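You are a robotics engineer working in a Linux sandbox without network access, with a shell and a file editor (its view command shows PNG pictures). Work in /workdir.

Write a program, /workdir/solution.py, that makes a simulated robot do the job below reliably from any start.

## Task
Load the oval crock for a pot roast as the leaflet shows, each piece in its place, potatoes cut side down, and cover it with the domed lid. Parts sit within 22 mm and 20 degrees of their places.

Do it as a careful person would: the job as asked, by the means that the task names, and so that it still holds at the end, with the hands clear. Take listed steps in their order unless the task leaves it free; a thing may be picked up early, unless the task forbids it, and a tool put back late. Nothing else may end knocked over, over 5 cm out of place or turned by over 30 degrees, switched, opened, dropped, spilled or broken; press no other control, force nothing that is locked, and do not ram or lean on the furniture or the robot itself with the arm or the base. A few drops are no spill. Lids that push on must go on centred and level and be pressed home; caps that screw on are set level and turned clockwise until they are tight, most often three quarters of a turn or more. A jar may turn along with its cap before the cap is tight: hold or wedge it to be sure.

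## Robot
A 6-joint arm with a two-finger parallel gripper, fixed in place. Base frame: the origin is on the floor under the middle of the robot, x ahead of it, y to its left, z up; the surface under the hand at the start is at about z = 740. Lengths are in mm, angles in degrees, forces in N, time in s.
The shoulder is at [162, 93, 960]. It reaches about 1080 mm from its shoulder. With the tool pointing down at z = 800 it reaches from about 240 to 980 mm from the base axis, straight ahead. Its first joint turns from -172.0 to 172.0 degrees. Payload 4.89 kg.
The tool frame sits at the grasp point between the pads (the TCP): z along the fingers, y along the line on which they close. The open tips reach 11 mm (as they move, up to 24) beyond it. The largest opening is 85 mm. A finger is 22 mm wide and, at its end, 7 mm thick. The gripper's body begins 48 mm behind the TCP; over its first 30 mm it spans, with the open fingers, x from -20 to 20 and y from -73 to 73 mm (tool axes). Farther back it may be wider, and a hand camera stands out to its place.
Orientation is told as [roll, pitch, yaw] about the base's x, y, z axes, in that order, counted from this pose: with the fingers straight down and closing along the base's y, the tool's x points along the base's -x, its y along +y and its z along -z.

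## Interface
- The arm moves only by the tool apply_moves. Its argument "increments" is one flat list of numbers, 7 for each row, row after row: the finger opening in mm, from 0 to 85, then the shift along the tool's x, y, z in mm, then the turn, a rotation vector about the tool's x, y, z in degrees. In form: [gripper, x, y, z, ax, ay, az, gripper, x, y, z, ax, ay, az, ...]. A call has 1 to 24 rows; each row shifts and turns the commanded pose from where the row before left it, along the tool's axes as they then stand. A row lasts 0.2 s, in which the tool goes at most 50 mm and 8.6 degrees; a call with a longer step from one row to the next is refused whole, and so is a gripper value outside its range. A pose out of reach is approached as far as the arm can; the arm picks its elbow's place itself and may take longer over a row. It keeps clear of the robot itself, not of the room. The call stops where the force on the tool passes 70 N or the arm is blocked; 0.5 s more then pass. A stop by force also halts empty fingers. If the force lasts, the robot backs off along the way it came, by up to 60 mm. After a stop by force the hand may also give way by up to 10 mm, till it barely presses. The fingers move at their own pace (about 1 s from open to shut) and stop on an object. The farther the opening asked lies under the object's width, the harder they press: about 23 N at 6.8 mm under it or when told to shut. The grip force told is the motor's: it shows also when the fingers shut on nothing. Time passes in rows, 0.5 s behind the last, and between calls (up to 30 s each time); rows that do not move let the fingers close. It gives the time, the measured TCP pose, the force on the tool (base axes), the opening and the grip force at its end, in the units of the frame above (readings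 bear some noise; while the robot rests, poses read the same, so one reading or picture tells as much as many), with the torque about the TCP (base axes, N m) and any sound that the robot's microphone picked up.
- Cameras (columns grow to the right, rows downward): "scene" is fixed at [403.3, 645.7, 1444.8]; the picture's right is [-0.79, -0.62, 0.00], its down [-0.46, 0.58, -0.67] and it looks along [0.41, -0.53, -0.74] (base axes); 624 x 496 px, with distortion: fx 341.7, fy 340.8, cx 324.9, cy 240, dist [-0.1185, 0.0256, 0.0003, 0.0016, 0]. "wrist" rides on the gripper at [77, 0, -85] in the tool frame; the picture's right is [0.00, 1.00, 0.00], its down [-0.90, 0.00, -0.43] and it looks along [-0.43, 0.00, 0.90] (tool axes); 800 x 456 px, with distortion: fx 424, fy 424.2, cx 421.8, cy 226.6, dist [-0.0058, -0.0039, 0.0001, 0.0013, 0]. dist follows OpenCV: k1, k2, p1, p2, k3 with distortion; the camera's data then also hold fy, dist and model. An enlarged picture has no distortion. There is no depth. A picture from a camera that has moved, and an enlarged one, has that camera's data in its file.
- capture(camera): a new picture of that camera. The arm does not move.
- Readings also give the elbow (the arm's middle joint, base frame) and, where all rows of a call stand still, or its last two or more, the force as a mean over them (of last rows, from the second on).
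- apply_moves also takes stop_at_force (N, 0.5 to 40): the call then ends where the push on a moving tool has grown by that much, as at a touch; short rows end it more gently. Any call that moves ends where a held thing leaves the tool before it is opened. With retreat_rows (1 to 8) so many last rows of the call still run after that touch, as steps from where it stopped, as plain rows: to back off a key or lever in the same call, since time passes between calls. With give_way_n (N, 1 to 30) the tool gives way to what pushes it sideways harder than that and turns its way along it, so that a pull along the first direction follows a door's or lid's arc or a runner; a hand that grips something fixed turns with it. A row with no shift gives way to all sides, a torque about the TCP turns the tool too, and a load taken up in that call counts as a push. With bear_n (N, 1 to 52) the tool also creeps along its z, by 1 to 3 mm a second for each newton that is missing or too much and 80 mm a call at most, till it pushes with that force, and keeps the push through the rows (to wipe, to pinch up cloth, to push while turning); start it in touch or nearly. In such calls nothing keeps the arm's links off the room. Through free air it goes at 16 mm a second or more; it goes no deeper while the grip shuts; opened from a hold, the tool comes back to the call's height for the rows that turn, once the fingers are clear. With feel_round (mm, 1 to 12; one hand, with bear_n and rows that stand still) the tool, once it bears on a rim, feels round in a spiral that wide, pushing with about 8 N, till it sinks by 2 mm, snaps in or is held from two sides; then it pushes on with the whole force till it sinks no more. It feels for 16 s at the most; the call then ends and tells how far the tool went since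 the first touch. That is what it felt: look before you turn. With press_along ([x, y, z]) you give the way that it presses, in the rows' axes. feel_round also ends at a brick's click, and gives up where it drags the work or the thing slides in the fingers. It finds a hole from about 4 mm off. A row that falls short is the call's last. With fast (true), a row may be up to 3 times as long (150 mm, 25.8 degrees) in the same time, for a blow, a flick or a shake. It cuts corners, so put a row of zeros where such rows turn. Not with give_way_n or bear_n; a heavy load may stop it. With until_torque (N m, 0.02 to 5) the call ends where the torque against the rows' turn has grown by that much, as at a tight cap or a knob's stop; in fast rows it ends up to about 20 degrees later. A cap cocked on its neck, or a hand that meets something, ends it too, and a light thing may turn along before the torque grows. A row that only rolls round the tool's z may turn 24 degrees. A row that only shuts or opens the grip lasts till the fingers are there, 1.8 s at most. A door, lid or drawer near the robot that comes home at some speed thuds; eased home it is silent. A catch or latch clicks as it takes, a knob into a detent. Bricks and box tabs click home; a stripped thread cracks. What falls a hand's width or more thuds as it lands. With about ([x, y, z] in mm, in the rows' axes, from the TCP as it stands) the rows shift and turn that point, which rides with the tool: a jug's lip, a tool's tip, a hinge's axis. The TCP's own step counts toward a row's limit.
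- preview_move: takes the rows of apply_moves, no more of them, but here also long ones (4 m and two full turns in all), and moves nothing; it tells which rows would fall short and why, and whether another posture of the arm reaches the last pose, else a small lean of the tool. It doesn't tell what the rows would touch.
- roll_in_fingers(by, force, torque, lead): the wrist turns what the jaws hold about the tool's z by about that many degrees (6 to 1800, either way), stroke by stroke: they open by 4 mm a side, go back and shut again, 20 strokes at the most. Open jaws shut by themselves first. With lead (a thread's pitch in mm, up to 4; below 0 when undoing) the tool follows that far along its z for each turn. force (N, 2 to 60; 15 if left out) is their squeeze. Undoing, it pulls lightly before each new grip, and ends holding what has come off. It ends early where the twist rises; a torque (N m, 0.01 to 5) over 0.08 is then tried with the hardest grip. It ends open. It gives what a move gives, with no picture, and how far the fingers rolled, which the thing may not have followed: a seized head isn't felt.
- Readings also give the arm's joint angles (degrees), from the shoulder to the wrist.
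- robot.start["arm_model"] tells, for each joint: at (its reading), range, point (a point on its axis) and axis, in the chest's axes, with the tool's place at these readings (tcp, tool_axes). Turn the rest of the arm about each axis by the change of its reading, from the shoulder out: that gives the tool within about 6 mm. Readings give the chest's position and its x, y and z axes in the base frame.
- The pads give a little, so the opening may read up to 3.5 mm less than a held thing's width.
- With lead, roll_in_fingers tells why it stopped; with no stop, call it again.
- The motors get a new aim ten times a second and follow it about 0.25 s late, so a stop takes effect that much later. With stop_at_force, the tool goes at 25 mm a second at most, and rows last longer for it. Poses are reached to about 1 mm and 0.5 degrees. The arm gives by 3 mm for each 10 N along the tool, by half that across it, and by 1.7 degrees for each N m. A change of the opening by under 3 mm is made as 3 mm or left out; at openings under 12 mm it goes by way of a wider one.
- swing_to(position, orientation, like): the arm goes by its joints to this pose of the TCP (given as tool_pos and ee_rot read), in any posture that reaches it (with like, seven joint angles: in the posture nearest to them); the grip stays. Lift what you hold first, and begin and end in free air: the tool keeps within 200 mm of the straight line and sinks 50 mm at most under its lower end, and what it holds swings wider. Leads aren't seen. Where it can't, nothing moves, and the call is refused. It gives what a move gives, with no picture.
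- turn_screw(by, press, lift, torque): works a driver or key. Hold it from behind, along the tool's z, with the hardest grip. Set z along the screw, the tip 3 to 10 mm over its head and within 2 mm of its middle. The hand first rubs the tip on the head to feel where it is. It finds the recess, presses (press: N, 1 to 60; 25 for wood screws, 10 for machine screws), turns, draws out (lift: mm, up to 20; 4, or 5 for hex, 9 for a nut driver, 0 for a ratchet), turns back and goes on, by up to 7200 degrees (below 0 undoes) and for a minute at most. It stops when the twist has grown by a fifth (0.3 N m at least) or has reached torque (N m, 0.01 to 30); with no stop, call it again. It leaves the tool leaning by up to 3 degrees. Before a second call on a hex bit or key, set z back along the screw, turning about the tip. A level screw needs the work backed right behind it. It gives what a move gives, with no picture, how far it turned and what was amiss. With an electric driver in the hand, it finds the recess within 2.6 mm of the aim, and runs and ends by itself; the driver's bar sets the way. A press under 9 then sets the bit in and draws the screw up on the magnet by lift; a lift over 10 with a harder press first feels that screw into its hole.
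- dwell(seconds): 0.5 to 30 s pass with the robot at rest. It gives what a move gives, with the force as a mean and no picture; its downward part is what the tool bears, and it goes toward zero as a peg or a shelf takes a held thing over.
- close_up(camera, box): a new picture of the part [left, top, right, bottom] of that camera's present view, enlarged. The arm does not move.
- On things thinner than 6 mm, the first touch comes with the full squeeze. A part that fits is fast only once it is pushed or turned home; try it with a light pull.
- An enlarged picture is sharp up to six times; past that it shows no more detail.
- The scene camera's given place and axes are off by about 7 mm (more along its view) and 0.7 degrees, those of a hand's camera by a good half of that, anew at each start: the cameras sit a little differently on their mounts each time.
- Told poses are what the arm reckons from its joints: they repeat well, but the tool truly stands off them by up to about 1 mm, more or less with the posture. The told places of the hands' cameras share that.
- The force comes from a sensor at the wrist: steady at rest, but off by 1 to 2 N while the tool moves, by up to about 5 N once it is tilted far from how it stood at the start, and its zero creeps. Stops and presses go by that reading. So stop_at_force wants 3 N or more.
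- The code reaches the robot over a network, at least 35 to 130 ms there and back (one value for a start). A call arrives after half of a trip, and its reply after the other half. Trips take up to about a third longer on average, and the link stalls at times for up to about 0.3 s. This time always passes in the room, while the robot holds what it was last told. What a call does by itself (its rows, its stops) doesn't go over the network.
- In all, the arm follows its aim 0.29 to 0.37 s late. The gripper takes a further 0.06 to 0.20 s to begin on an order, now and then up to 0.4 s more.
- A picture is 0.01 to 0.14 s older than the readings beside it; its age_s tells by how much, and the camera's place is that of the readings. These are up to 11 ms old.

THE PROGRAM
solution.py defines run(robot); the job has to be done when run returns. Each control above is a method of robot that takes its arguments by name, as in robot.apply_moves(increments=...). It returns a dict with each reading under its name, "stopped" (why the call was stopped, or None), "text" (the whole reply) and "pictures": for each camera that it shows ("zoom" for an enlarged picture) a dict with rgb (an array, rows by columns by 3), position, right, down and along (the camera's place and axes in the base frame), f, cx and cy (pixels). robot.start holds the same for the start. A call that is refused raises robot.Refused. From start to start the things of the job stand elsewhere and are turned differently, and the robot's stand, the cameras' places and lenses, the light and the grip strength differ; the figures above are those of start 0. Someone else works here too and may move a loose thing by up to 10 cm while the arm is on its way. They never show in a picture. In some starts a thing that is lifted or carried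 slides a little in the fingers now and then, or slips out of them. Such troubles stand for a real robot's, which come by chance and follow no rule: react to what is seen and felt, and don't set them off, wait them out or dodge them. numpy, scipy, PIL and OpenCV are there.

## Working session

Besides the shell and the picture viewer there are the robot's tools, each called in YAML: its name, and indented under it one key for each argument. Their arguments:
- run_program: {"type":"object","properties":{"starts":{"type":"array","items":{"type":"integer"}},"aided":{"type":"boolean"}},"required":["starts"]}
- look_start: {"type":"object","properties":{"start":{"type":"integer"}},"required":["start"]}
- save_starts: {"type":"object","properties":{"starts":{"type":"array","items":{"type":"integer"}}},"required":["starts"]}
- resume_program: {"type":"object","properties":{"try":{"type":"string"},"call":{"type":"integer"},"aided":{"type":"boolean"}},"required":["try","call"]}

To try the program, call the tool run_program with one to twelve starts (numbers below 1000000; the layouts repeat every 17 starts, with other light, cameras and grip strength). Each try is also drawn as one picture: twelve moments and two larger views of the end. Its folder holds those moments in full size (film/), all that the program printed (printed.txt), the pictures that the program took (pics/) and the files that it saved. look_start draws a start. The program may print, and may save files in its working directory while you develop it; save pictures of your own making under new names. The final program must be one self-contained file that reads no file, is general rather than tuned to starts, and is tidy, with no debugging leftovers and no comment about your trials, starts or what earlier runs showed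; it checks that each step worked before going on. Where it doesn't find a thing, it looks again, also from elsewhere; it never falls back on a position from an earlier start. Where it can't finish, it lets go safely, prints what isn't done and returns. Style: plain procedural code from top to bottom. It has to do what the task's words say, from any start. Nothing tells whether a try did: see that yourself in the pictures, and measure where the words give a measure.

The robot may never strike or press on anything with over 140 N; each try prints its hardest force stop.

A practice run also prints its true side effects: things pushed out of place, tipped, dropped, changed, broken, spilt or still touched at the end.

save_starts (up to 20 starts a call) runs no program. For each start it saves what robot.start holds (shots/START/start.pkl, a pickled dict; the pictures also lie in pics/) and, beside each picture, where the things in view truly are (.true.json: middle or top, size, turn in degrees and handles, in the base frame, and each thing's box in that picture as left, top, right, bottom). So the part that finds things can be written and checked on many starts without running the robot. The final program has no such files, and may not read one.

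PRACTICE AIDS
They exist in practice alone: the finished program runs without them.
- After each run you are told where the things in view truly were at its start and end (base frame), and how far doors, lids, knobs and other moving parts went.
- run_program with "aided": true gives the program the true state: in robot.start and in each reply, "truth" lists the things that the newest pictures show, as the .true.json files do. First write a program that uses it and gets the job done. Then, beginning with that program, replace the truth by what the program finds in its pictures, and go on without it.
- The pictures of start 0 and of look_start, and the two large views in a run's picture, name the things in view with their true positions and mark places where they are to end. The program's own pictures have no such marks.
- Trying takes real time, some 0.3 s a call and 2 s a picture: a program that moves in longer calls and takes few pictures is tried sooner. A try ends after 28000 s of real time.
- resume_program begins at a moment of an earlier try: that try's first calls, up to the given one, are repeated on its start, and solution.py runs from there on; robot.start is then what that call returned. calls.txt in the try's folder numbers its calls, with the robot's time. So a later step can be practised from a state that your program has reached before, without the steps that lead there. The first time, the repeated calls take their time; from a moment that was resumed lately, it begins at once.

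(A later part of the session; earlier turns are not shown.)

```bash
cd /workdir; cat src/e_know.py src/f_job.py
```

```text
# ---------------------------------------------------------------- keeping track of things

GOOD = .6  # the least quality of a fit that counts as seen


def all_of(world, kind):
    return [thing for thing in world["things"] if family(thing["kind"]) == kind]


def forget(world, thing):
    world["things"] = others(world, thing)


def in_crock(world, point):
    return inside(world["crock"], point)


def on_table(world, u, v):
    """A point of the table, u to the left of the crock's first place and v behind it."""
    return world["origin"] + u * np.cross(UP, world["away"]) + v * world["away"]


def ground_for(world, piece):
    """The height map of what a piece may lie on."""
    bases = ["board", "tray", "onion" if piece["kind"] == "roast" else "roast"]
    bases += ["crock"] * bool(in_crock(world, piece["centre"]) or piece["centre"][2] > SEAT)
    return height_map([thing for thing in world["things"] if thing["kind"] in bases])


LEANS = turn([[lean * np.cos(a), lean * np.sin(a), 0] for lean in range(0, 49, 3)
              for a in np.radians(np.arange(0, 360, 15 if lean else 360))])


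def ways_to_rest(piece, ground):
    """How the piece would rest on uneven ground where it seems to be, and a little beside that."""
    kind = piece["kind"]
    sole = np.vstack([SHAPES[kind] * (share, share, 0) for share in np.linspace(.1, 1, 10)]) - half_height(kind) * UP
    axes = LEANS @ turn(heading(piece["axes"]) * UP)
    offsets = np.unique(sole.round(1), axis=0) @ axes.transpose(0, 2, 1)
    rim = 1.3 * offsets[0] * (1, 1, 0)
    rise = height_at(ground, piece["centre"] + rim)
    uphill = unit((rise - rise.mean()) @ rim)
    ways = []
    for shift in (0, -2.5, 2.5, -5, 5, -8, 8):
        centre = piece["centre"] + shift * uphill
        levels = (height_at(ground, centre + offsets) - offsets[..., 2]).max(1)
        best = (levels + .5 * (1 - LEANS[:, 2, 2]) ** .5 + 99 * (LEANS[:, :, 2] @ uphill > .06)).argmin()
        ways.append(dict(piece, centre=np.r_[centre[:2], levels[best]], axes=axes[best]))
    return ways


def settle(world, thing, views):
    """Fit a thing as resting on the ground, or freely if that suits the views much better."""
    kind, ground = thing["kind"], ground_for(world, thing)
    for spans in ((12, 9, 6, 4), (5, 4, 3, 3)):
        level = levels_under(thing, ground, .3).max()
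        if kind == "lid":
            level = SEAT if in_crock(world, thing["centre"]) else TABLE
        thing = fit(set_on(new_thing(kind, thing["centre"], heading(thing["axes"])), level), views, FLAT, spans)
    if kind not in COLOURS:
        return thing
    if kind not in TUMBLES and np.ptp(levels_under(thing, ground, 1.3)) > 3:
        pairs = [(way, fit(way, views, FLAT, (9, 6, 4, 3, 3))) for way in ways_to_rest(thing, ground)]
        _, thing = max(pairs, key=lambda pair: pair[1]["quality"] - .005 * np.linalg.norm(pair[0]["centre"] - pair[1]["centre"]))
    if thing["quality"] < .9:
        free = fit(thing, views, FREE, (12, 9, 7, 5, 4, 3, 3) if len(views) > 1 else (8, 6, 4, 3, 3))
        free["quality"] -= .1
        thing = max(thing, free, key=lambda piece: piece["quality"])
    thing["quality"] *= bool(has_colour(kind, colour_of(thing)))
    return thing


def is_known(world, piece):
    """Whether a find is just a known piece, seen at another depth or taken for another kind."""
    rays = unit(np.array([view["position"] for view in piece["views"]]) - piece["centre"])
    for known in world["things"]:
        apart = known["centre"] - piece["centre"]
        if known["kind"] in COLOURS and (np.linalg.norm(apart) < 15 or has_colour(known["kind"], colour_of(piece))
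                                         and np.median(np.linalg.norm(np.cross(apart, rays), axis=1)) < 17):
            return True
    return False


def discover(world, views, centre, reach, kinds, least):
    """Add the small pieces of these kinds that the views show round the centre, on the table or higher up."""
    high = widened(height_map([world["crock"]] + all_of(world, "roast")), 10) > SEAT
    found = []
    for level in (TABLE + 20, TABLE + 85):
        grid = grid_round(centre, reach, 2.0, level)
        tops = [top_view(some, grid) for some in ([views] if len(views) > 3 else np.reshape(views, (-1, 1)))]
        for kind in kinds:
            taken = [thing["centre"] for thing in all_of(world, family(kind))]
            for spot in np.vstack([spots(kind, grid, *top) for top in tops]):
                if (level < SEAT or height_at(high, spot)) and all(np.linalg.norm(spot - other) > 12 for other in taken):
                    taken.append(spot)
                    yaws = range(0, PERIODS.get(kind, 1), 30 if kind == "butter" else 45)
                    tries = [fit(new_thing(kind, spot - 6 * UP, yaw), views, FLAT) for yaw in yaws]
                    found.append(settle(world, max(tries, key=lambda piece: piece["quality"]), views))
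    for piece in sorted(found, key=lambda piece: -piece["quality"] + .03 * (piece["kind"] in TUMBLES)):
        if piece["quality"] > least and family(piece["kind"]) in missing(world) and not is_known(world, piece):
            world["things"].append(piece)


def discover_large(world, kind, views, centre, reach):
    """Add the roast or the lid, if the views show it round the centre."""
    levels = (TABLE + 10, FLOOR + 16) if kind == "roast" else (TABLE, SEAT)
    found = [find_large(kind, views, np.r_[centre[:2], level + half_height(kind)], reach, range(0, 180, 10), 4.0)
             for level in levels]
    best = max((settle(world, thing, views) for thing in found), key=lambda thing: thing["quality"])
    if best["quality"] > GOOD:
        world["things"].append(best)


def confirm(world, thing, views):
    """Fit a known thing anew, or forget it if it is not there. Gives whether it is."""
    seen = settle(world, thing, views)
    there = seen["quality"] > (GOOD if np.linalg.norm(seen["centre"] - thing["centre"]) > 5 else GOOD - .2)
    if there:
        thing.update(seen)
    else:
        forget(world, thing)
    return there


def missing(world):
    return [kind for kind, places in STEPS.items() if len(all_of(world, kind)) < len(places)]


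def seek(world, views, centre, reach):
    """Seek in the views whatever is missing, however it may lie."""
    for kind in {"roast", "lid"}.intersection(missing(world)):
        discover_large(world, kind, views, centre, reach)
    kinds = [kind for kind in COLOURS if family(kind) in missing(world)]
    if kinds:
        discover(world, views, centre, reach, kinds, GOOD)
    mark_work_area(world)


def orient(world, crock):
    """Take the crock's place and its short axis as the table's origin and its direction away from the robot."""
    world["origin"] = np.r_[crock["centre"][:2], TABLE + 10]
    world["away"] = crock["axes"][:, 1] * np.sign(crock["axes"][:, 1] @ crock["centre"])


def find_crock(world):
    """Look over the table from high up until the crock shows. Gives it, or None."""
    views = []
    for bearings, pitch in (((-35, 0, 35), -5), ((70, 18, -18, -70), -15)):
        for bearing in bearings:
            travel(world, unwrapped([*(SHOULDER + turn(bearing * UP) @ (440, 0, 240)), 0, pitch, bearing]))
            views.append(snap(world))
        crock = find_large("crock", views, [650, 0, TABLE + 36], 650, range(0, 180, 10))
        if crock["quality"] > .3:
            orient(world, crock)
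            views.append(look_at(world, crock["centre"], 480))
            crock = fit(crock, views[-1:], FLAT + (0, 0, 15, 0, 0, 0), (16, 12, 9, 6, 4, 4))
            if crock["quality"] > GOOD:
                crock = dict(set_on(crock, TABLE), views=views)
                calibrate([crock], world["mount"])
                return crock, views
    return None, views


# Where to look from the crock, as (to the left, behind, the picture's turn).
FOOD_LOOKS = ((-240, -210, 0), (-240, 0, -60), (-240, 190, 0), (-480, 190, 60), (-480, 0, 0), (-480, -210, 60))
MORE_LOOKS = ((-620, -100, 90), (-620, 150, 90), (-360, 280, 0), (-360, -100, 90), (0, -260, 0), (0, 190, 90),
              (260, 150, 0), (260, -200, 0), (520, 0, 0))


def look_over(world, looks, distance):
    return [look_at(world, on_table(world, u, v), distance, across=turn(twist * UP) @ world["away"])
            for u, v, twist in looks]


def survey(world):
    """Find the crock, all that stands round it and how the camera sits. Gives whether the crock was found."""
    crock, views = find_crock(world)
    if crock is None:
        return False
    world["crock"], world["things"] = crock, [crock]
    orient(world, crock)
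    views += look_over(world, ((400, -80, 0), (0, 60, 0), (0, -120, 70)), 500) + look_over(world, FOOD_LOOKS, 380)

    left = np.degrees(np.arctan2(world["away"][0], -world["away"][1]))
    for kind, u, v, level, yaw in (("board", -400, -70, 5, 90), ("tray", 0, -250, 5, 0), ("leaflet", 0, 230, 0, 180)):
        centre = np.r_[on_table(world, u, v)[:2], TABLE + level]
        thing = find_large(kind, views, centre, 160, left + yaw + np.arange(-24, 25, 4))
        if thing["quality"] > .4:
            world["things"].append(thing)
    crock.update(fit(crock, views, FLAT))
    upright = [kind for kind in COLOURS if kind not in TUMBLES]
    discover(world, views[-7:], on_table(world, -380, -30), 480, upright, .72)
    calibrate([thing for thing in world["things"] if len(thing["views"]) > 1 and thing["kind"] != "leaflet"], world["mount"])

    world["things"] = [thing for thing in world["things"] if thing["kind"] not in COLOURS]
    for thing in world["things"]:
        thing.update(fit(thing, views, FLAT))
    discover_large(world, "roast", views[-9:], on_table(world, 0, -250), 200)
    discover_large(world, "lid", views[-10:], on_table(world, 400, -80), 200)
    discover(world, views[-7:], on_table(world, -380, -30), 480, upright, .72)
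    mark_work_area(world)
    return True


def as_expected(world, thing, views):
    seen = settle(world, thing, views)
    return seen["quality"] > GOOD and np.linalg.norm(seen["centre"] - thing["centre"]) < 8 and lean_of(seen) < 10


def inspect_crock(world):
    """Look into the crock, from more sides if anything is amiss, and bring it and what it holds up to date."""
    crock = world["crock"]
    for distance in (400, 520):
        views = [look_at(world, np.r_[crock["centre"][:2], FLOOR + 20], distance, across=crock["axes"][:, 0])]
        seen = fit(crock, views, FLAT)
        if seen["quality"] < .75:
            again = find_large("crock", views, crock["centre"], 160, heading(crock["axes"]) + np.arange(-40, 41, 8))
            seen = max(seen, again, key=lambda thing: thing["quality"])
        if seen["quality"] > GOOD:
            break
    else:
        seen = dict(crock)
    contents = [thing for thing in world["things"] if family(thing["kind"]) in STEPS and in_crock(world, thing["centre"])]
    change = seen["axes"] @ crock["axes"].T
    for thing in contents:
        thing.update(centre=seen["centre"] + change @ (thing["centre"] - crock["centre"]), axes=change @ thing["axes"])
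    crock.update(seen)
    shown = sorted((thing for thing in contents if not covered(world, thing)), key=lambda thing: thing["kind"] != "roast")
    if missing(world) or not all(as_expected(world, thing, views) for thing in shown):
        views += [look_at(world, np.r_[crock["centre"][:2], FLOOR + 20], 400, .36 * turn(angle * UP) @ world["away"] - UP,
                          crock["axes"][:, 0]) for angle in (-60, 60)]
    for thing in shown:
        confirm(world, thing, views)
    seek(world, views, crock["centre"], 240)


def covered(world, thing):
    """Whether the roast or the lid lies over a thing in the crock."""
    covers = ["lid"] * (thing["kind"] != "lid") + ["roast"] * (thing["kind"] == "onion")
    return any(in_crock(world, cover["centre"]) for kind in covers for cover in all_of(world, kind))


def inward_at(world, point):
    return unit((world["crock"]["centre"] - point) * (1, 1, 0))


def inspect_spot(world, point):
    """Look at a spot from above and from two sides, and bring what lies round it up to date."""
    point = np.r_[point[:2], TABLE + 15]
    if in_crock(world, point):
        inspect_crock(world)
        return
    sights = [-UP] + [.6 * turn(angle * UP) @ inward_at(world, point) - UP for angle in (-50, 50)]
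    views = [look_at(world, point, 400, sight) for sight in sights]
    for thing in all_of(world, "tray") + all_of(world, "board"):
        if np.linalg.norm(thing["centre"] - point) < 150 and fit(thing, views, FLAT)["quality"] < GOOD:
            again = find_large(thing["kind"], views, thing["centre"], 130, heading(thing["axes"]) + np.arange(-40, 41, 5))
            thing.update(again if again["quality"] > GOOD else {})
    for thing in list(world["things"]):
        near = np.linalg.norm(thing["centre"] - point) < 130
        if near and family(thing["kind"]) in STEPS and not in_crock(world, thing["centre"]):
            confirm(world, thing, views)
    seek(world, views, point, 260)


def search(world, kind):
    """Look for a missing thing in the crock, all over the table and under the crock's rim. Gives whether it turned up."""
    count = len(all_of(world, kind))
    inspect_crock(world)
    looks = [(on_table(world, u, v), -UP, turn(twist * UP) @ world["away"]) for u, v, twist in FOOD_LOOKS + MORE_LOOKS]
    if kind in COLOURS:
        foot = [on_table(world, -175 * np.cos(a), -145 * np.sin(a)) for a in np.radians(np.arange(-60, 241, 60))]
        looks += [(point, .8 * inward_at(world, point) - UP, None) for point in foot]
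    for point, sight, across in looks if kind in COLOURS else looks[::-1]:
        if len(all_of(world, kind)) > count:
            break
        seek(world, [look_at(world, point, 400 if kind in COLOURS else 520, sight, across)], point, 330)
        if len(all_of(world, kind)) > count:
            found = all_of(world, kind)[-1]
            forget(world, found)
            inspect_spot(world, found["centre"])
    return len(all_of(world, kind)) > count


# ---------------------------------------------------------------- the job

def places_of(world, kind):
    """The kind's places as they now lie, each as a thing standing there."""
    crock = world["crock"]
    roasts = [roast for roast in all_of(world, "roast") if in_crock(world, roast["centre"])]
    base = roasts[0] if kind in ON_ROAST and roasts else crock
    yaw = heading(base["axes"])
    level = {"roast": FLOOR + 16, "lid": SEAT}.get(kind, FLOOR)
    places = [new_thing(kind, base["centre"] + turn(yaw * UP) @ (u, v, 0), yaw + twist) for u, v, twist in STEPS[kind]]
    if base is not crock:
        return [set_on(place, levels_under(place, height_map([base]), .5).max()) for place in places]
    return [set_on(place, level) for place in places]


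def sits_at(piece, place):
    kind = place["kind"]
    room, angle = (5.5, 6) if kind == "lid" else (15, 14)
    twist = wrap(heading(piece["axes"]) - heading(place["axes"]), PERIODS[kind]) if kind in PERIODS else 0
    return (piece["kind"] == kind and np.linalg.norm(piece["centre"] - place["centre"]) < room
            and abs(twist) < angle and lean_of(piece) < 15)


def work_left(world, kind):
    """The kind's empty places, and its pieces that are in none."""
    pieces, places = all_of(world, kind), places_of(world, kind)
    return ([place for place in places if not any(sits_at(piece, place) for piece in pieces)],
            [piece for piece in pieces if not any(sits_at(piece, place) for place in places)])


def plan_move(world, piece, places):
    """Choose a grip and a target: one of the places, or a free spot for a change of grip or for turning it upright.

    Gives a dict of what was chosen, or None if the piece cannot be gripped.
    """
    kind, heights = piece["kind"], obstacles(world, piece)
    if kind in COLOURS and kind not in ON_ROAST:
        places = [] if kind in TUMBLES else [roomiest(place, heights) for place in places]
    targets = [(place, rate_holds(world, place, heights, RELEASE, False)[0], False) for place in places]
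    if kind in COLOURS and not piece.get("staged"):
        spot = free_spot(world, piece)
        for lying, clear, detour in [(family(kind), 20, 14), (kind, 0, 30)] if kind in TUMBLES else [(kind, 0, 14)]:
            for yaw in range(0, min(PERIODS.get(lying, 1), 180), 45):
                target = set_on(new_thing(lying, spot, yaw), spot[2] + clear)
                targets.append((target, detour + rate_holds(world, target, heights, RELEASE, False)[0], True))
    plans = []
    for slant in slants_to(world, piece):
        heights = obstacles(world, piece, slant)
        for spare, extra in ((16, 0), (8, 4)):
            costs, positions, widths = rate_holds(world, piece, heights, spare, True, slant)
            for target, release_costs, staging in targets:
                cost, grip, release = best_pair(kind, target["kind"] != kind, costs + extra + 3 * np.linalg.norm(slant),
                                                release_costs)
                if np.isfinite(cost):
                    plans.append({"cost": cost, "grip": grip, "release": release, "target": target, "staging": staging,
                                  "pose": pose_of(positions[grip], piece["axes"] @ HOLD_AXES[grip]),
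                                  "approach": approach_to(piece, slant), "width": widths[grip], "spare": spare})
    return min(plans, key=lambda plan: plan["cost"], default=None)


def aim(world, piece):
    """From just over a piece, fit it again. Gives how far it has shifted and turned, or None if it is gone."""
    view = snap(world)
    if piece["kind"] == "lid":
        knob = new_thing("knob", piece["centre"] + 35.5 * UP)
        seen = fit(knob, [view], FLAT)
        seen = dict(piece, centre=piece["centre"] + seen["centre"] - knob["centre"], quality=seen["quality"])
    elif support(piece, view)[0] < 20:
        return np.zeros(3), 0
    else:
        seen = fit(piece, [view], FLAT)
        if lean_of(piece) > 1 and np.linalg.norm(seen["centre"] - piece["centre"]) < 5:
            seen = fit(seen, [view] + piece["views"], FREE, (5, 4, 3, 3))
    if seen["quality"] < GOOD - .1 or np.linalg.norm(seen["centre"] - piece["centre"]) > 12:
        return None
    shift, twist = seen["centre"] - piece["centre"], wrap(heading(seen["axes"]) - heading(piece["axes"]))
    piece.update(seen)
    return shift, twist * (piece["kind"] in PERIODS)


def holding(world, width):
    """Whether the thing is still in the hand. Butter is held too lightly for the squeeze to tell."""
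    held = world["held"]
    return bool(held) and (family(held["kind"]) == "butter" or world["squeeze"] > .7) and abs(world["gap"] - width + 2) < 7


def grip(world, kind, width):
    """Close on a piece step by step, until the squeeze just holds it. Gives whether the fingers met it.

    Butter needs finer steps than the fingers can make at once, so they open a little in between.
    """
    fine, least = family(kind) == "butter", GRIPS[kind][5]
    for under in np.arange(-.4, 7) if fine else (2.5, 5.7, 8.9):
        if fine and under > 0:
            set_fingers(world, width + 4)
        set_fingers(world, width - under)
        if world["squeeze"] > least:
            break
    return world["squeeze"] > min(least, 1) and abs(world["gap"] - width + 2) < 7


def pick(world, piece, plan):
    """Grip the piece as planned and lift it. Gives whether it is in the hand."""
    pose, approach = plan["pose"], plan["approach"]
    world["opening"] = min(plan["width"] + plan["spare"], 85.0)
    if not travel(world, within_reach(raised(pose, approach)[None])[0]):
        world["failed"].append(pose)
        return False
    change = aim(world, piece)
    if change is None:
        return False
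    pose, back = within_reach(np.array([pose + np.r_[change[0], 0, 0, change[1]]]))[0], unit(approach)
    go_straight(world, raised(pose, .7 * approach), 15)
    steps = np.vstack([paced(np.array([world["pose"], raised(pose, 5 * back)]), 5), raised(pose, 2.5 * back), pose])
    if follow(world, steps, stop_at_force=5) and (world["pose"] - pose)[:3] @ back < 4:
        go_straight(world, raised(world["pose"], 1.5 * back), 5)
    if (world["pose"] - pose)[:3] @ back < 5.5:
        if grip(world, piece["kind"], plan["width"]):
            forget(world, piece)
            take_in_hand(world, piece)
            plan["pose"] = world["pose"]
            if not go_straight(world, raised(world["pose"], approach - 15 * back), 8) and holding(world, plan["width"]):
                return True
            world["held"] = None
        set_fingers(world, plan["width"] + plan["spare"])
    world["failed"].append(pose)
    go_straight(world, raised(world["pose"], approach), 15)
    return False


def release_pose(world, target, hold):
    """The pose at which the held thing stands on the target, with the hand in that hold of it.

    A piece that is being turned upright goes as low as the steep hand can, and tips over from there.
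    """
    held, axes = world["held"], target["axes"] @ HOLD_AXES[hold]
    piece = set_on(dict(held, centre=target["centre"], axes=axes @ held["axes"]), points_of(target)[:, 2].min())
    pose = pose_of(piece["centre"] - axes @ held["centre"], axes)
    if held["kind"] != target["kind"]:
        pose[2] = clear_levels(world, pose[None], widened(obstacles(world), 2))[0] - 13
    return pose


def set_down(world, pose, width):
    """Lower the held thing until it rests at the pose, let go and rise. Gives whether it went so.

    The lid is let go just over its seat, as pressing it there would shove the crock.
    """
    start, beyond = world["pose"], {"roast": 6, "lid": -2.5}.get(world["held"]["kind"], 2.5)
    steps = np.vstack([paced(within_reach(np.linspace(np.r_[pose[:2], start[2], pose[3:]], raised(pose, 7 * UP), 8)), 5),
                       paced(np.array([raised(pose, 7 * UP), raised(pose, -beyond * UP)]), 1.3)])
    if not go_straight(world, np.r_[pose[:2], start[2], pose[3:]], 15):
        follow(world, steps, stop_at_force=4)
    rests = bool(world["held"]) and world["pose"][2] < pose[2] + (14 if world["held"]["kind"] in COLOURS else 7)
    if rests:
        piece = carried(world)
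        if piece["kind"] not in TUMBLES:
            world["things"].append(new_thing(piece["kind"], piece["centre"], heading(piece["axes"])))
        world["held"] = None
        set_fingers(world, width + RELEASE)
    go_straight(world, np.r_[world["pose"][:2], start[2], world["pose"][3:]], 15)
    return rests


def put(world, plan):
    """Carry the held thing to the plan's target and set it down. Gives whether it went so."""
    pose = release_pose(world, plan["target"], plan["release"])
    if not travel(world, raised(pose, 30 * UP), stay_high=True) or not holding(world, plan["width"]):
        return False
    if not set_down(world, pose, plan["width"]):
        world["failed"].append(pose)
        return False
    return True


def move(world, piece, plan):
    """One attempt to bring a piece to the plan's target, and a look at what came of it."""
    origin = piece["centre"].copy()
    if not pick(world, piece, plan):
        inspect_spot(world, origin)
        return
    if put(world, plan):
        if plan["staging"] and piece["kind"] not in TUMBLES:
            world["things"][-1]["staged"] = True
        inspect_spot(world, plan["target"]["centre"])
        return
    if world["held"] and travel(world, raised(plan["pose"], 30 * UP), stay_high=True):
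        set_down(world, plan["pose"], plan["width"])
    last = world["pose"][:3]
    world["held"] = None
    inspect_spot(world, last)
    if missing(world) and not in_crock(world, last * (1, 1, 0) + (TABLE + 15) * UP):
        inspect_crock(world)


def next_move(world, kind):
    """The piece to move next and its plan, or None. What lies astray in the crock comes first, from the top down."""
    places, pieces = work_left(world, kind)
    strays = [piece for other in STEPS if other in COLOURS for piece in work_left(world, other)[1]
              if in_crock(world, piece["centre"])]
    strays.sort(key=lambda piece: -piece["centre"][2])
    pieces.sort(key=lambda piece: (not piece.get("staged"), points_of(piece)[:, 2].max() < TABLE + 35,
                                   -np.linalg.norm(piece["centre"] - SHOULDER)))
    for piece in strays + [piece for piece in pieces if not any(piece is stray for stray in strays)]:
        plan = plan_move(world, piece, places if family(piece["kind"]) == kind else [])
        if plan:
            return piece, plan
    return None


def load(world):
    """Fill the places in the leaflet's order. Gives the kinds that are not done."""
    attempts = dict.fromkeys(STEPS, 0)
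    while True:
        undone = [kind for kind in STEPS if work_left(world, kind)[0]]
        if not undone or attempts[undone[0]] > 8 + 3 * len(STEPS[undone[0]]):
            return undone
        kind = undone[0]
        attempts[kind] += 1
        chosen, pieces = next_move(world, kind), work_left(world, kind)[1]
        if chosen:
            move(world, *chosen)
        elif pieces:
            forget(world, pieces[0])
            inspect_spot(world, pieces[0]["centre"])
        elif not search(world, kind):
            return undone


def run(robot):
    world = {"robot": robot, "opening": 85.0, "held": None, "mount": np.zeros(6), "things": [], "failed": [],
             "outside": np.zeros(CELLS, np.float32)}
    note(world, robot.start)
    undone = load(world) if survey(world) else list(STEPS)
    print("Not done: " + ", ".join(undone) if undone else "The crock is loaded and covered.")
```

```bash
cd /workdir; cat tmp/debug.py tmp/build.py tmp/x.py; cat tmp/t19.py tmp/stray.py tmp/lib.py tmp/tail.py; ls runs
```

```text
# ================================================================ DEV ONLY
import pickle, time, traceback
np.set_printoptions(precision=1, suppress=True, linewidth=170)
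LOG = []; DBG = {"n": 0, "pic": 0, "truth": [], "t": 0, "shots": []}
def log(*a):
    line = "[%d %.0f] " % (DBG["n"], DBG["t"]) + " ".join(str(x) for x in a)
    with open("log.txt", "a") as f: f.write(line + "\n")
def brief(t):
    return "%s%s y%.0f t%.0f q%.2f" % (t["kind"], t["centre"], heading(t["axes"]), angle_of(t["axes"][2, 2]), t["quality"])
def true_near(t):
    L = [x for x in DBG["truth"] if family(t["kind"])[:4] in x["name"]]
    if not L: return ""
    x = min(L, key=lambda x: np.linalg.norm(x["centre"] - t["centre"]))
    return "err%s ty%s tt%s sz%s" % (t["centre"] - x["centre"], x["yaw"], x["tilt"], x["size"] if t["kind"] in ("celery", "herbs", "butter") else "")
class Spy:
    def __init__(s, r): s.r = r; s.start = r.start; s.Refused = r.Refused
    def __getattr__(s, name):
        def call(**k):
            reply = getattr(s.r, name)(**k); DBG["n"] += 1; DBG["t"] = reply.get("time", DBG["t"])
            if name == "capture":
                DBG["pic"] += 1; DBG["truth"] = reply.get("truth", [])
                c = [np.array(x["centre"]) for x in DBG["truth"] if "crock" in x["name"]]
                if c:
                    if np.linalg.norm(c[0] - DBG.get("crock", c[0])) > 2.5: log("  CROCKMOVED", c[0] - DBG["crock"])
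                    DBG["crock"] = c[0]
            if reply.get("stopped"): log("   stop:", "touch" if "as much as was asked" in reply["stopped"] else reply["stopped"][:150], np.array(reply["tool_pos"]), "F", np.array(reply["wrist_force"]))
            if "sound" in reply.get("text", "") or "heard" in reply.get("text", ""): log("   text:", [l for l in reply["text"].split("\n") if "sound" in l or "heard" in l])
            if "wrist_force" in reply: DBG["last"] = reply
            return reply
        return call
def hook(name, after=None, before=None):
    f = globals()[name]
    def g(*a, **k):
        if before: before(*a, **k)
        r = f(*a, **k)
        if after: after(r, *a, **k)
        return r
    globals()[name] = g
def strip(t): return {k: v for k, v in t.items() if k != "views"}
def _snap(r, w):
    DBG["shots"].append(dict(pic=DBG["pic"], call=DBG["n"], pose=w["pose"].copy(), gap=w["gap"], mount=w["mount"].copy(), truth=DBG["truth"],
                             things=[strip(t) for t in w["things"]], held=w["held"] and strip(carried(w))))
hook("snap", _snap)
hook("survey", lambda r, w: log("survey", r, "mount", w["mount"], "missing", missing(w), "\n   " + "\n   ".join(brief(t) for t in w["things"])))
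hook("move", before=lambda w, p, pl: log("MOVE", brief(p), "->", pl["target"]["centre"], "cost %.1f" % pl["cost"], HOLDS[pl["grip"]], HOLDS[pl["release"]], "staging" * pl["staging"], "slant %s" % pl["approach"] if pl["approach"][2] > 50 else ""))
hook("aim", lambda r, w, p: log("  aim pic", DBG["pic"], r and (r[0], round(float(r[1]))), "q%.2f" % p["quality"], true_near(p)))
def _fingers(r, w, o): DBG.setdefault("f", []).append("%.1f>%.1f(%.1f)" % (o, w["gap"], w["squeeze"]))
hook("set_fingers", _fingers)
hook("grip", lambda r, w, k, *a: log("  grip", k, " ".join(DBG["f"][::2] if "butter" in k else DBG["f"]), w["pose"]), lambda *a: DBG.update(f=[]))
hook("pick", lambda r, w, *a: log("  pick", r, "gap %.1f" % w["gap"], "F", np.array(DBG["last"]["wrist_force"])))
hook("set_down", before=lambda w, pose, *a: log("  set_down", pose))
hook("put", lambda r, w, *a: r or log("  PUT FAILED gap %.1f" % w["gap"]))
hook("travel", lambda r, w, goal, **k: r or log("  TRAVEL FAILED", w["pose"], goal))
hook("confirm", lambda r, w, t, v: r or log("  LOST", brief(t), true_near(t)))
hook("search", before=lambda w, k: log("SEARCH", k))
def _found(w, *a): DBG["known"] = [id(t) for t in w["things"]]
hook("seek", lambda r, w, *a: [log("  FOUND", brief(t), true_near(t)) for t in w["things"] if id(t) not in DBG["known"]], _found)
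def _inspected(r, w, *a):
    t = w["things"][-1]
    log("  inspected pic", DBG["pic"], brief(t), true_near(t), "crock q%.2f" % w["crock"]["quality"], true_near(w["crock"])[:22])
    DBG["world"] = w
hook("inspect_crock", _inspected)
_run = run
def run(robot):
    t0 = time.process_time()
    try: _run(Spy(robot))
    except Exception: log(traceback.format_exc()); print(traceback.format_exc()[-600:])
    pickle.dump(DBG["shots"], open("shots.pkl", "wb"))
    text = open("log.txt").read()
    print("t=%.0f cpu=%.0f calls=%d" % (DBG["t"], time.process_time() - t0, DBG["n"]), {k: text.count(k) for k in ("MOVE", "staging", "pick False", "PUT FAILED", "TRAVEL FAILED", "LOST", "SEARCH", "left the tool", "CROCKMOVED") if k in text})
# injected drops
DROPS = 0.0
DROP_KINDS = None
_follow = follow
def follow(world, poses, **guard):
    if DBG.get("drop") is None or not world["held"] or len(poses) < 6: return _follow(world, poses, **guard)
    k = max(1, min(int(DBG.pop("drop") * len(poses)), len(poses) - 2, 21))
    P = np.vstack([world["pose"], poses[:k + 3]]); axes = tool_axes(P[:, 3:])
    shifts = np.einsum("nij,ni->nj", axes[:-1], np.diff(P[:, :3], axis=0))
    turns = Rotation.from_matrix(axes[:-1].transpose(0, 2, 1) @ axes[1:]).as_rotvec(degrees=True)
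    op = np.full(len(shifts), world["opening"]); op[k:] = min(85, world["gap"] + 7)
    note(world, world["robot"].apply_moves(increments=np.c_[op, shifts, turns].ravel().tolist()))
    log("   DROP", world["held"]["kind"], "row", k, "of", len(poses), P[k + 1, :3]); DBG["dropped"] = P[k + 1, :3]
    world["held"] = None
    return "left the tool"
def _arm(w, plan):
    rng = DBG.setdefault("rng", np.random.default_rng(int(1e4 * abs(w["mount"].sum()))))
    if w["held"]["kind"] in (DROP_KINDS or STEPS) and not plan["staging"] and rng.random() < DROPS: DBG["drop"] = rng.random()
hook("put", before=_arm)
import glob,sys
s=''.join(open(f).read() for f in sorted(glob.glob('/workdir/src/*.py')))
if len(sys.argv)<2 or sys.argv[1]!='final': s+=open('/workdir/tmp/debug.py').read()
if len(sys.argv)>2: s+=open(sys.argv[2]).read()
compile(s,'s','exec');open('/workdir/solution.py','w').write(s);print(len(s.split('\n')),'lines')
DROPS = .35; DROP_KINDS = ("onion","potato","carrot","celery","herbs","butter")
exec(open('/workdir/tmp/stray.py').read())
ims=[]
for a in sys.argv[1:]:
    r,ps=a.split(':');r=r.replace('/','_start')
    w,vs,T=world_at(r,[int(p) for p in ps.split(',')]);n=len(w['things']);t0=time.time()
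    c=w['crock']['centre'];print(a,missing(w))
    seek(w,vs,c if len(vs)<4 else c,240)
    for t in w['things'][n:]:
        L=[x for x in T if family(t['kind'])[:4] in x['name']]
        x=min(L,key=lambda x:np.linalg.norm(x['centre']-t['centre'])) if L else None
        print('  ',brief(t),x and (t['centre']-x['centre'],x['tilt']),'%.0fs'%(time.time()-t0));t0=time.time()
        pl=plan_move(w,t,work_left(w,family(t['kind']))[0])
        print('    ',pl and (round(pl['cost'],1),HOLDS[pl['grip']],HOLDS[pl['release']],pl['target']['kind'],pl['staging'],pl['pose']),'%.0fs'%(time.time()-t0))
        for v in vs:
            q=project(v,t['centre']).astype(int);ims.append(cv2.resize(draw(v,[t])[q[1]-45:q[1]+45,q[0]-45:q[0]+45],None,fx=2,fy=2))
if ims: mont(ims,'/workdir/tmp/a.png',9,1)
exec(open('/workdir/tmp/lib.py').read())
def world_at(run,pics):
    V=run_views(run,pics);vs=[V[p] for p in pics];sh=vs[-1]['shot']
    w={'things':[dict(t,views=[]) for t in sh['things']],'failed':[],'held':None,'pose':sh['pose'],'gap':85,'opening':85}
    w['crock']=c=all_of(w,'crock')[0];mark_work_area(w)
    w['origin']=np.r_[c['centre'][:2],750];w['away']=c['axes'][:,1]*np.sign(c['axes'][:,1]@c['centre'])
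    for v in vs: v['crock']=c;v['world']=w
    return w,vs,sh['truth']
def brief(t): return "%s%s y%.0f t%.0f q%.2f"%(t["kind"],t["centre"],heading(t["axes"]),lean_of(t),t["quality"])
import glob,pickle,sys,time,os
src=''.join(open(f).read() for f in sorted(glob.glob('/workdir/src/*.py')))
exec(compile(src,'sol','exec'))
np.set_printoptions(precision=1,suppress=True,linewidth=170)
sys.path.insert(0,'/workdir/tmp')
from mont import mont
def load(s,mount=None):
    T,o=pickle.load(open(glob.glob(f'/workdir/runs/00[789]_start{s}/survey.pkl')[0],'rb'))
    mount=np.zeros(6) if mount is None else mount
    vs=[make_view(p,p['pose'],85,mount) for p in o]
    for v,p in zip(vs,o): v['rgb']=p['rgb']
    return T,vs,mount
STARTS=[0,1,2,3,4,5,6,7,8,9,10,11,13,16]
def draw(v,things,span=5):
    im=np.clip(v['rgb'][:,:,::-1]*1.2,0,255).astype(np.uint8)
    c,_=cv2.findContours(v['free'],cv2.RETR_LIST,cv2.CHAIN_APPROX_NONE);cv2.drawContours(im,c,-1,(255,0,0),1)
    for t in things:
        P,N,sh,st=edge_points(t,v,span)
        for q,s_,w in zip(project(v,P),sh,st):
            cv2.circle(im,(int(round(q[0])),int(round(q[1]))),1,(0,255,0) if abs(s_)<2 and w>.5 else (0,0,255),-1)
    return im
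import json
def run_views(run,idx=None):
    sh=pickle.load(open(f'/workdir/runs/{run}/shots.pkl','rb'))
    fs=sorted(glob.glob(f'/workdir/runs/{run}/pics/*wrist.png'))
    fs=fs[len(fs)-len(sh):]
    out={}
    for s,f in zip(sh,fs):
        if idx is not None and s['pic'] not in idx: continue
        p=json.load(open(f[:-4]+'.json'));p['rgb']=cv2.imread(f)[:,:,::-1]
        v=make_view(p,s['pose'],s['gap'],sh[-1]['mount']);v['rgb']=p['rgb'];v['shot']=s;out[s['pic']]=v
    return out
# tail.py run n : the last n moves, compact
import sys,re
txt=open(f'/workdir/runs/{sys.argv[1]}/log.txt').read()
blocks=re.split(r'(?m)^(?=\[\d+ \d+\] MOVE)',txt)[1:]
sel=blocks[-int(sys.argv[2]):] if sys.argv[2].isdigit() else [b for b in blocks if re.search(sys.argv[2],b)]
for b in sel:
    for l in b.rstrip().split('\n'):
        if 'DROP' in b and ('FAILED' in l or 'grip' in l or 'aim' in l) or 'pick True' in l or 'set_down' in l: continue
        l=re.sub(r' +',' ',l).replace('[ ','[').replace(' ]',']').replace(' sz','');l=re.sub(r'crock (q\S+) err.*','',l);l=re.sub(r'^\[(\d+) \d+\]',r'\1',l)
        l=re.sub(r'(-?\d+)\.\d?(?=[ \],)])',r'\1',l).replace('array','')
        print(l[:165])
002_start1
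003_start0
004_start3
005_start0
006_start15
007_start16
007_start5
008_start0
008_start1
008_start10
008_start11
008_start13
008_start2
008_start3
008_start4
008_start6
008_start7
008_start8
008_start9
009_start0
010_start0
011_start0
012_start0
013_start0
014_start1
014_start2
014_start3
014_start4
015_start2
016_start2
017_start4
018_start4
019_start12
019_start14
019_start2
019_start3
019_start5
019_start6
020_start2
021_start2
022_start2
023_start10
023_start11
023_start13
023_start15
023_start16
023_start7
023_start8
023_start9
024_start0
024_start1
024_start13
024_start16
024_start4
024_start8
025_start4
026_start4
027_start0
027_start1
027_start16
027_start4
027_start7
027_start8
```

```bash
cd /workdir; python3 tmp/build.py; cat tmp/crop.py tmp/sub.py; python3 tmp/crop.py 3 1 027/16:59,60,61
```

```text
1493 lines
# crop.py cols scale run:pic ... : centre crops, raw
exec(open('/workdir/tmp/lib.py').read())
ims=[]
for a in sys.argv[3:]:
    r,ps=a.split(':');r=r.replace('/','_start')
    for p,v in run_views(r,[int(p) for p in ps.split(',')]).items():
        im=np.clip(v['rgb'][:,:,::-1]*1.4,0,255).astype(np.uint8)[20:400,190:650].copy()
        cv2.putText(im,f'   {r[4:]} {p}',(4,16),0,.55,(0,255,255),1);ims.append(im)
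mont(ims,'/workdir/tmp/a.png',int(sys.argv[1]),float(sys.argv[2]))
def sub(f,*pairs):
    f='/workdir/'+f;s=open(f).read()
    for a,b in pairs:
        if isinstance(a,tuple):
            i=s.index(a[0]);j=s.index(a[1],i) if a[1] else len(s);s=s[:i]+b+s[j:]
        else:
            assert a in s,(f,a)
            s=s.replace(a,b)
    open(f,'w').write(s)
```

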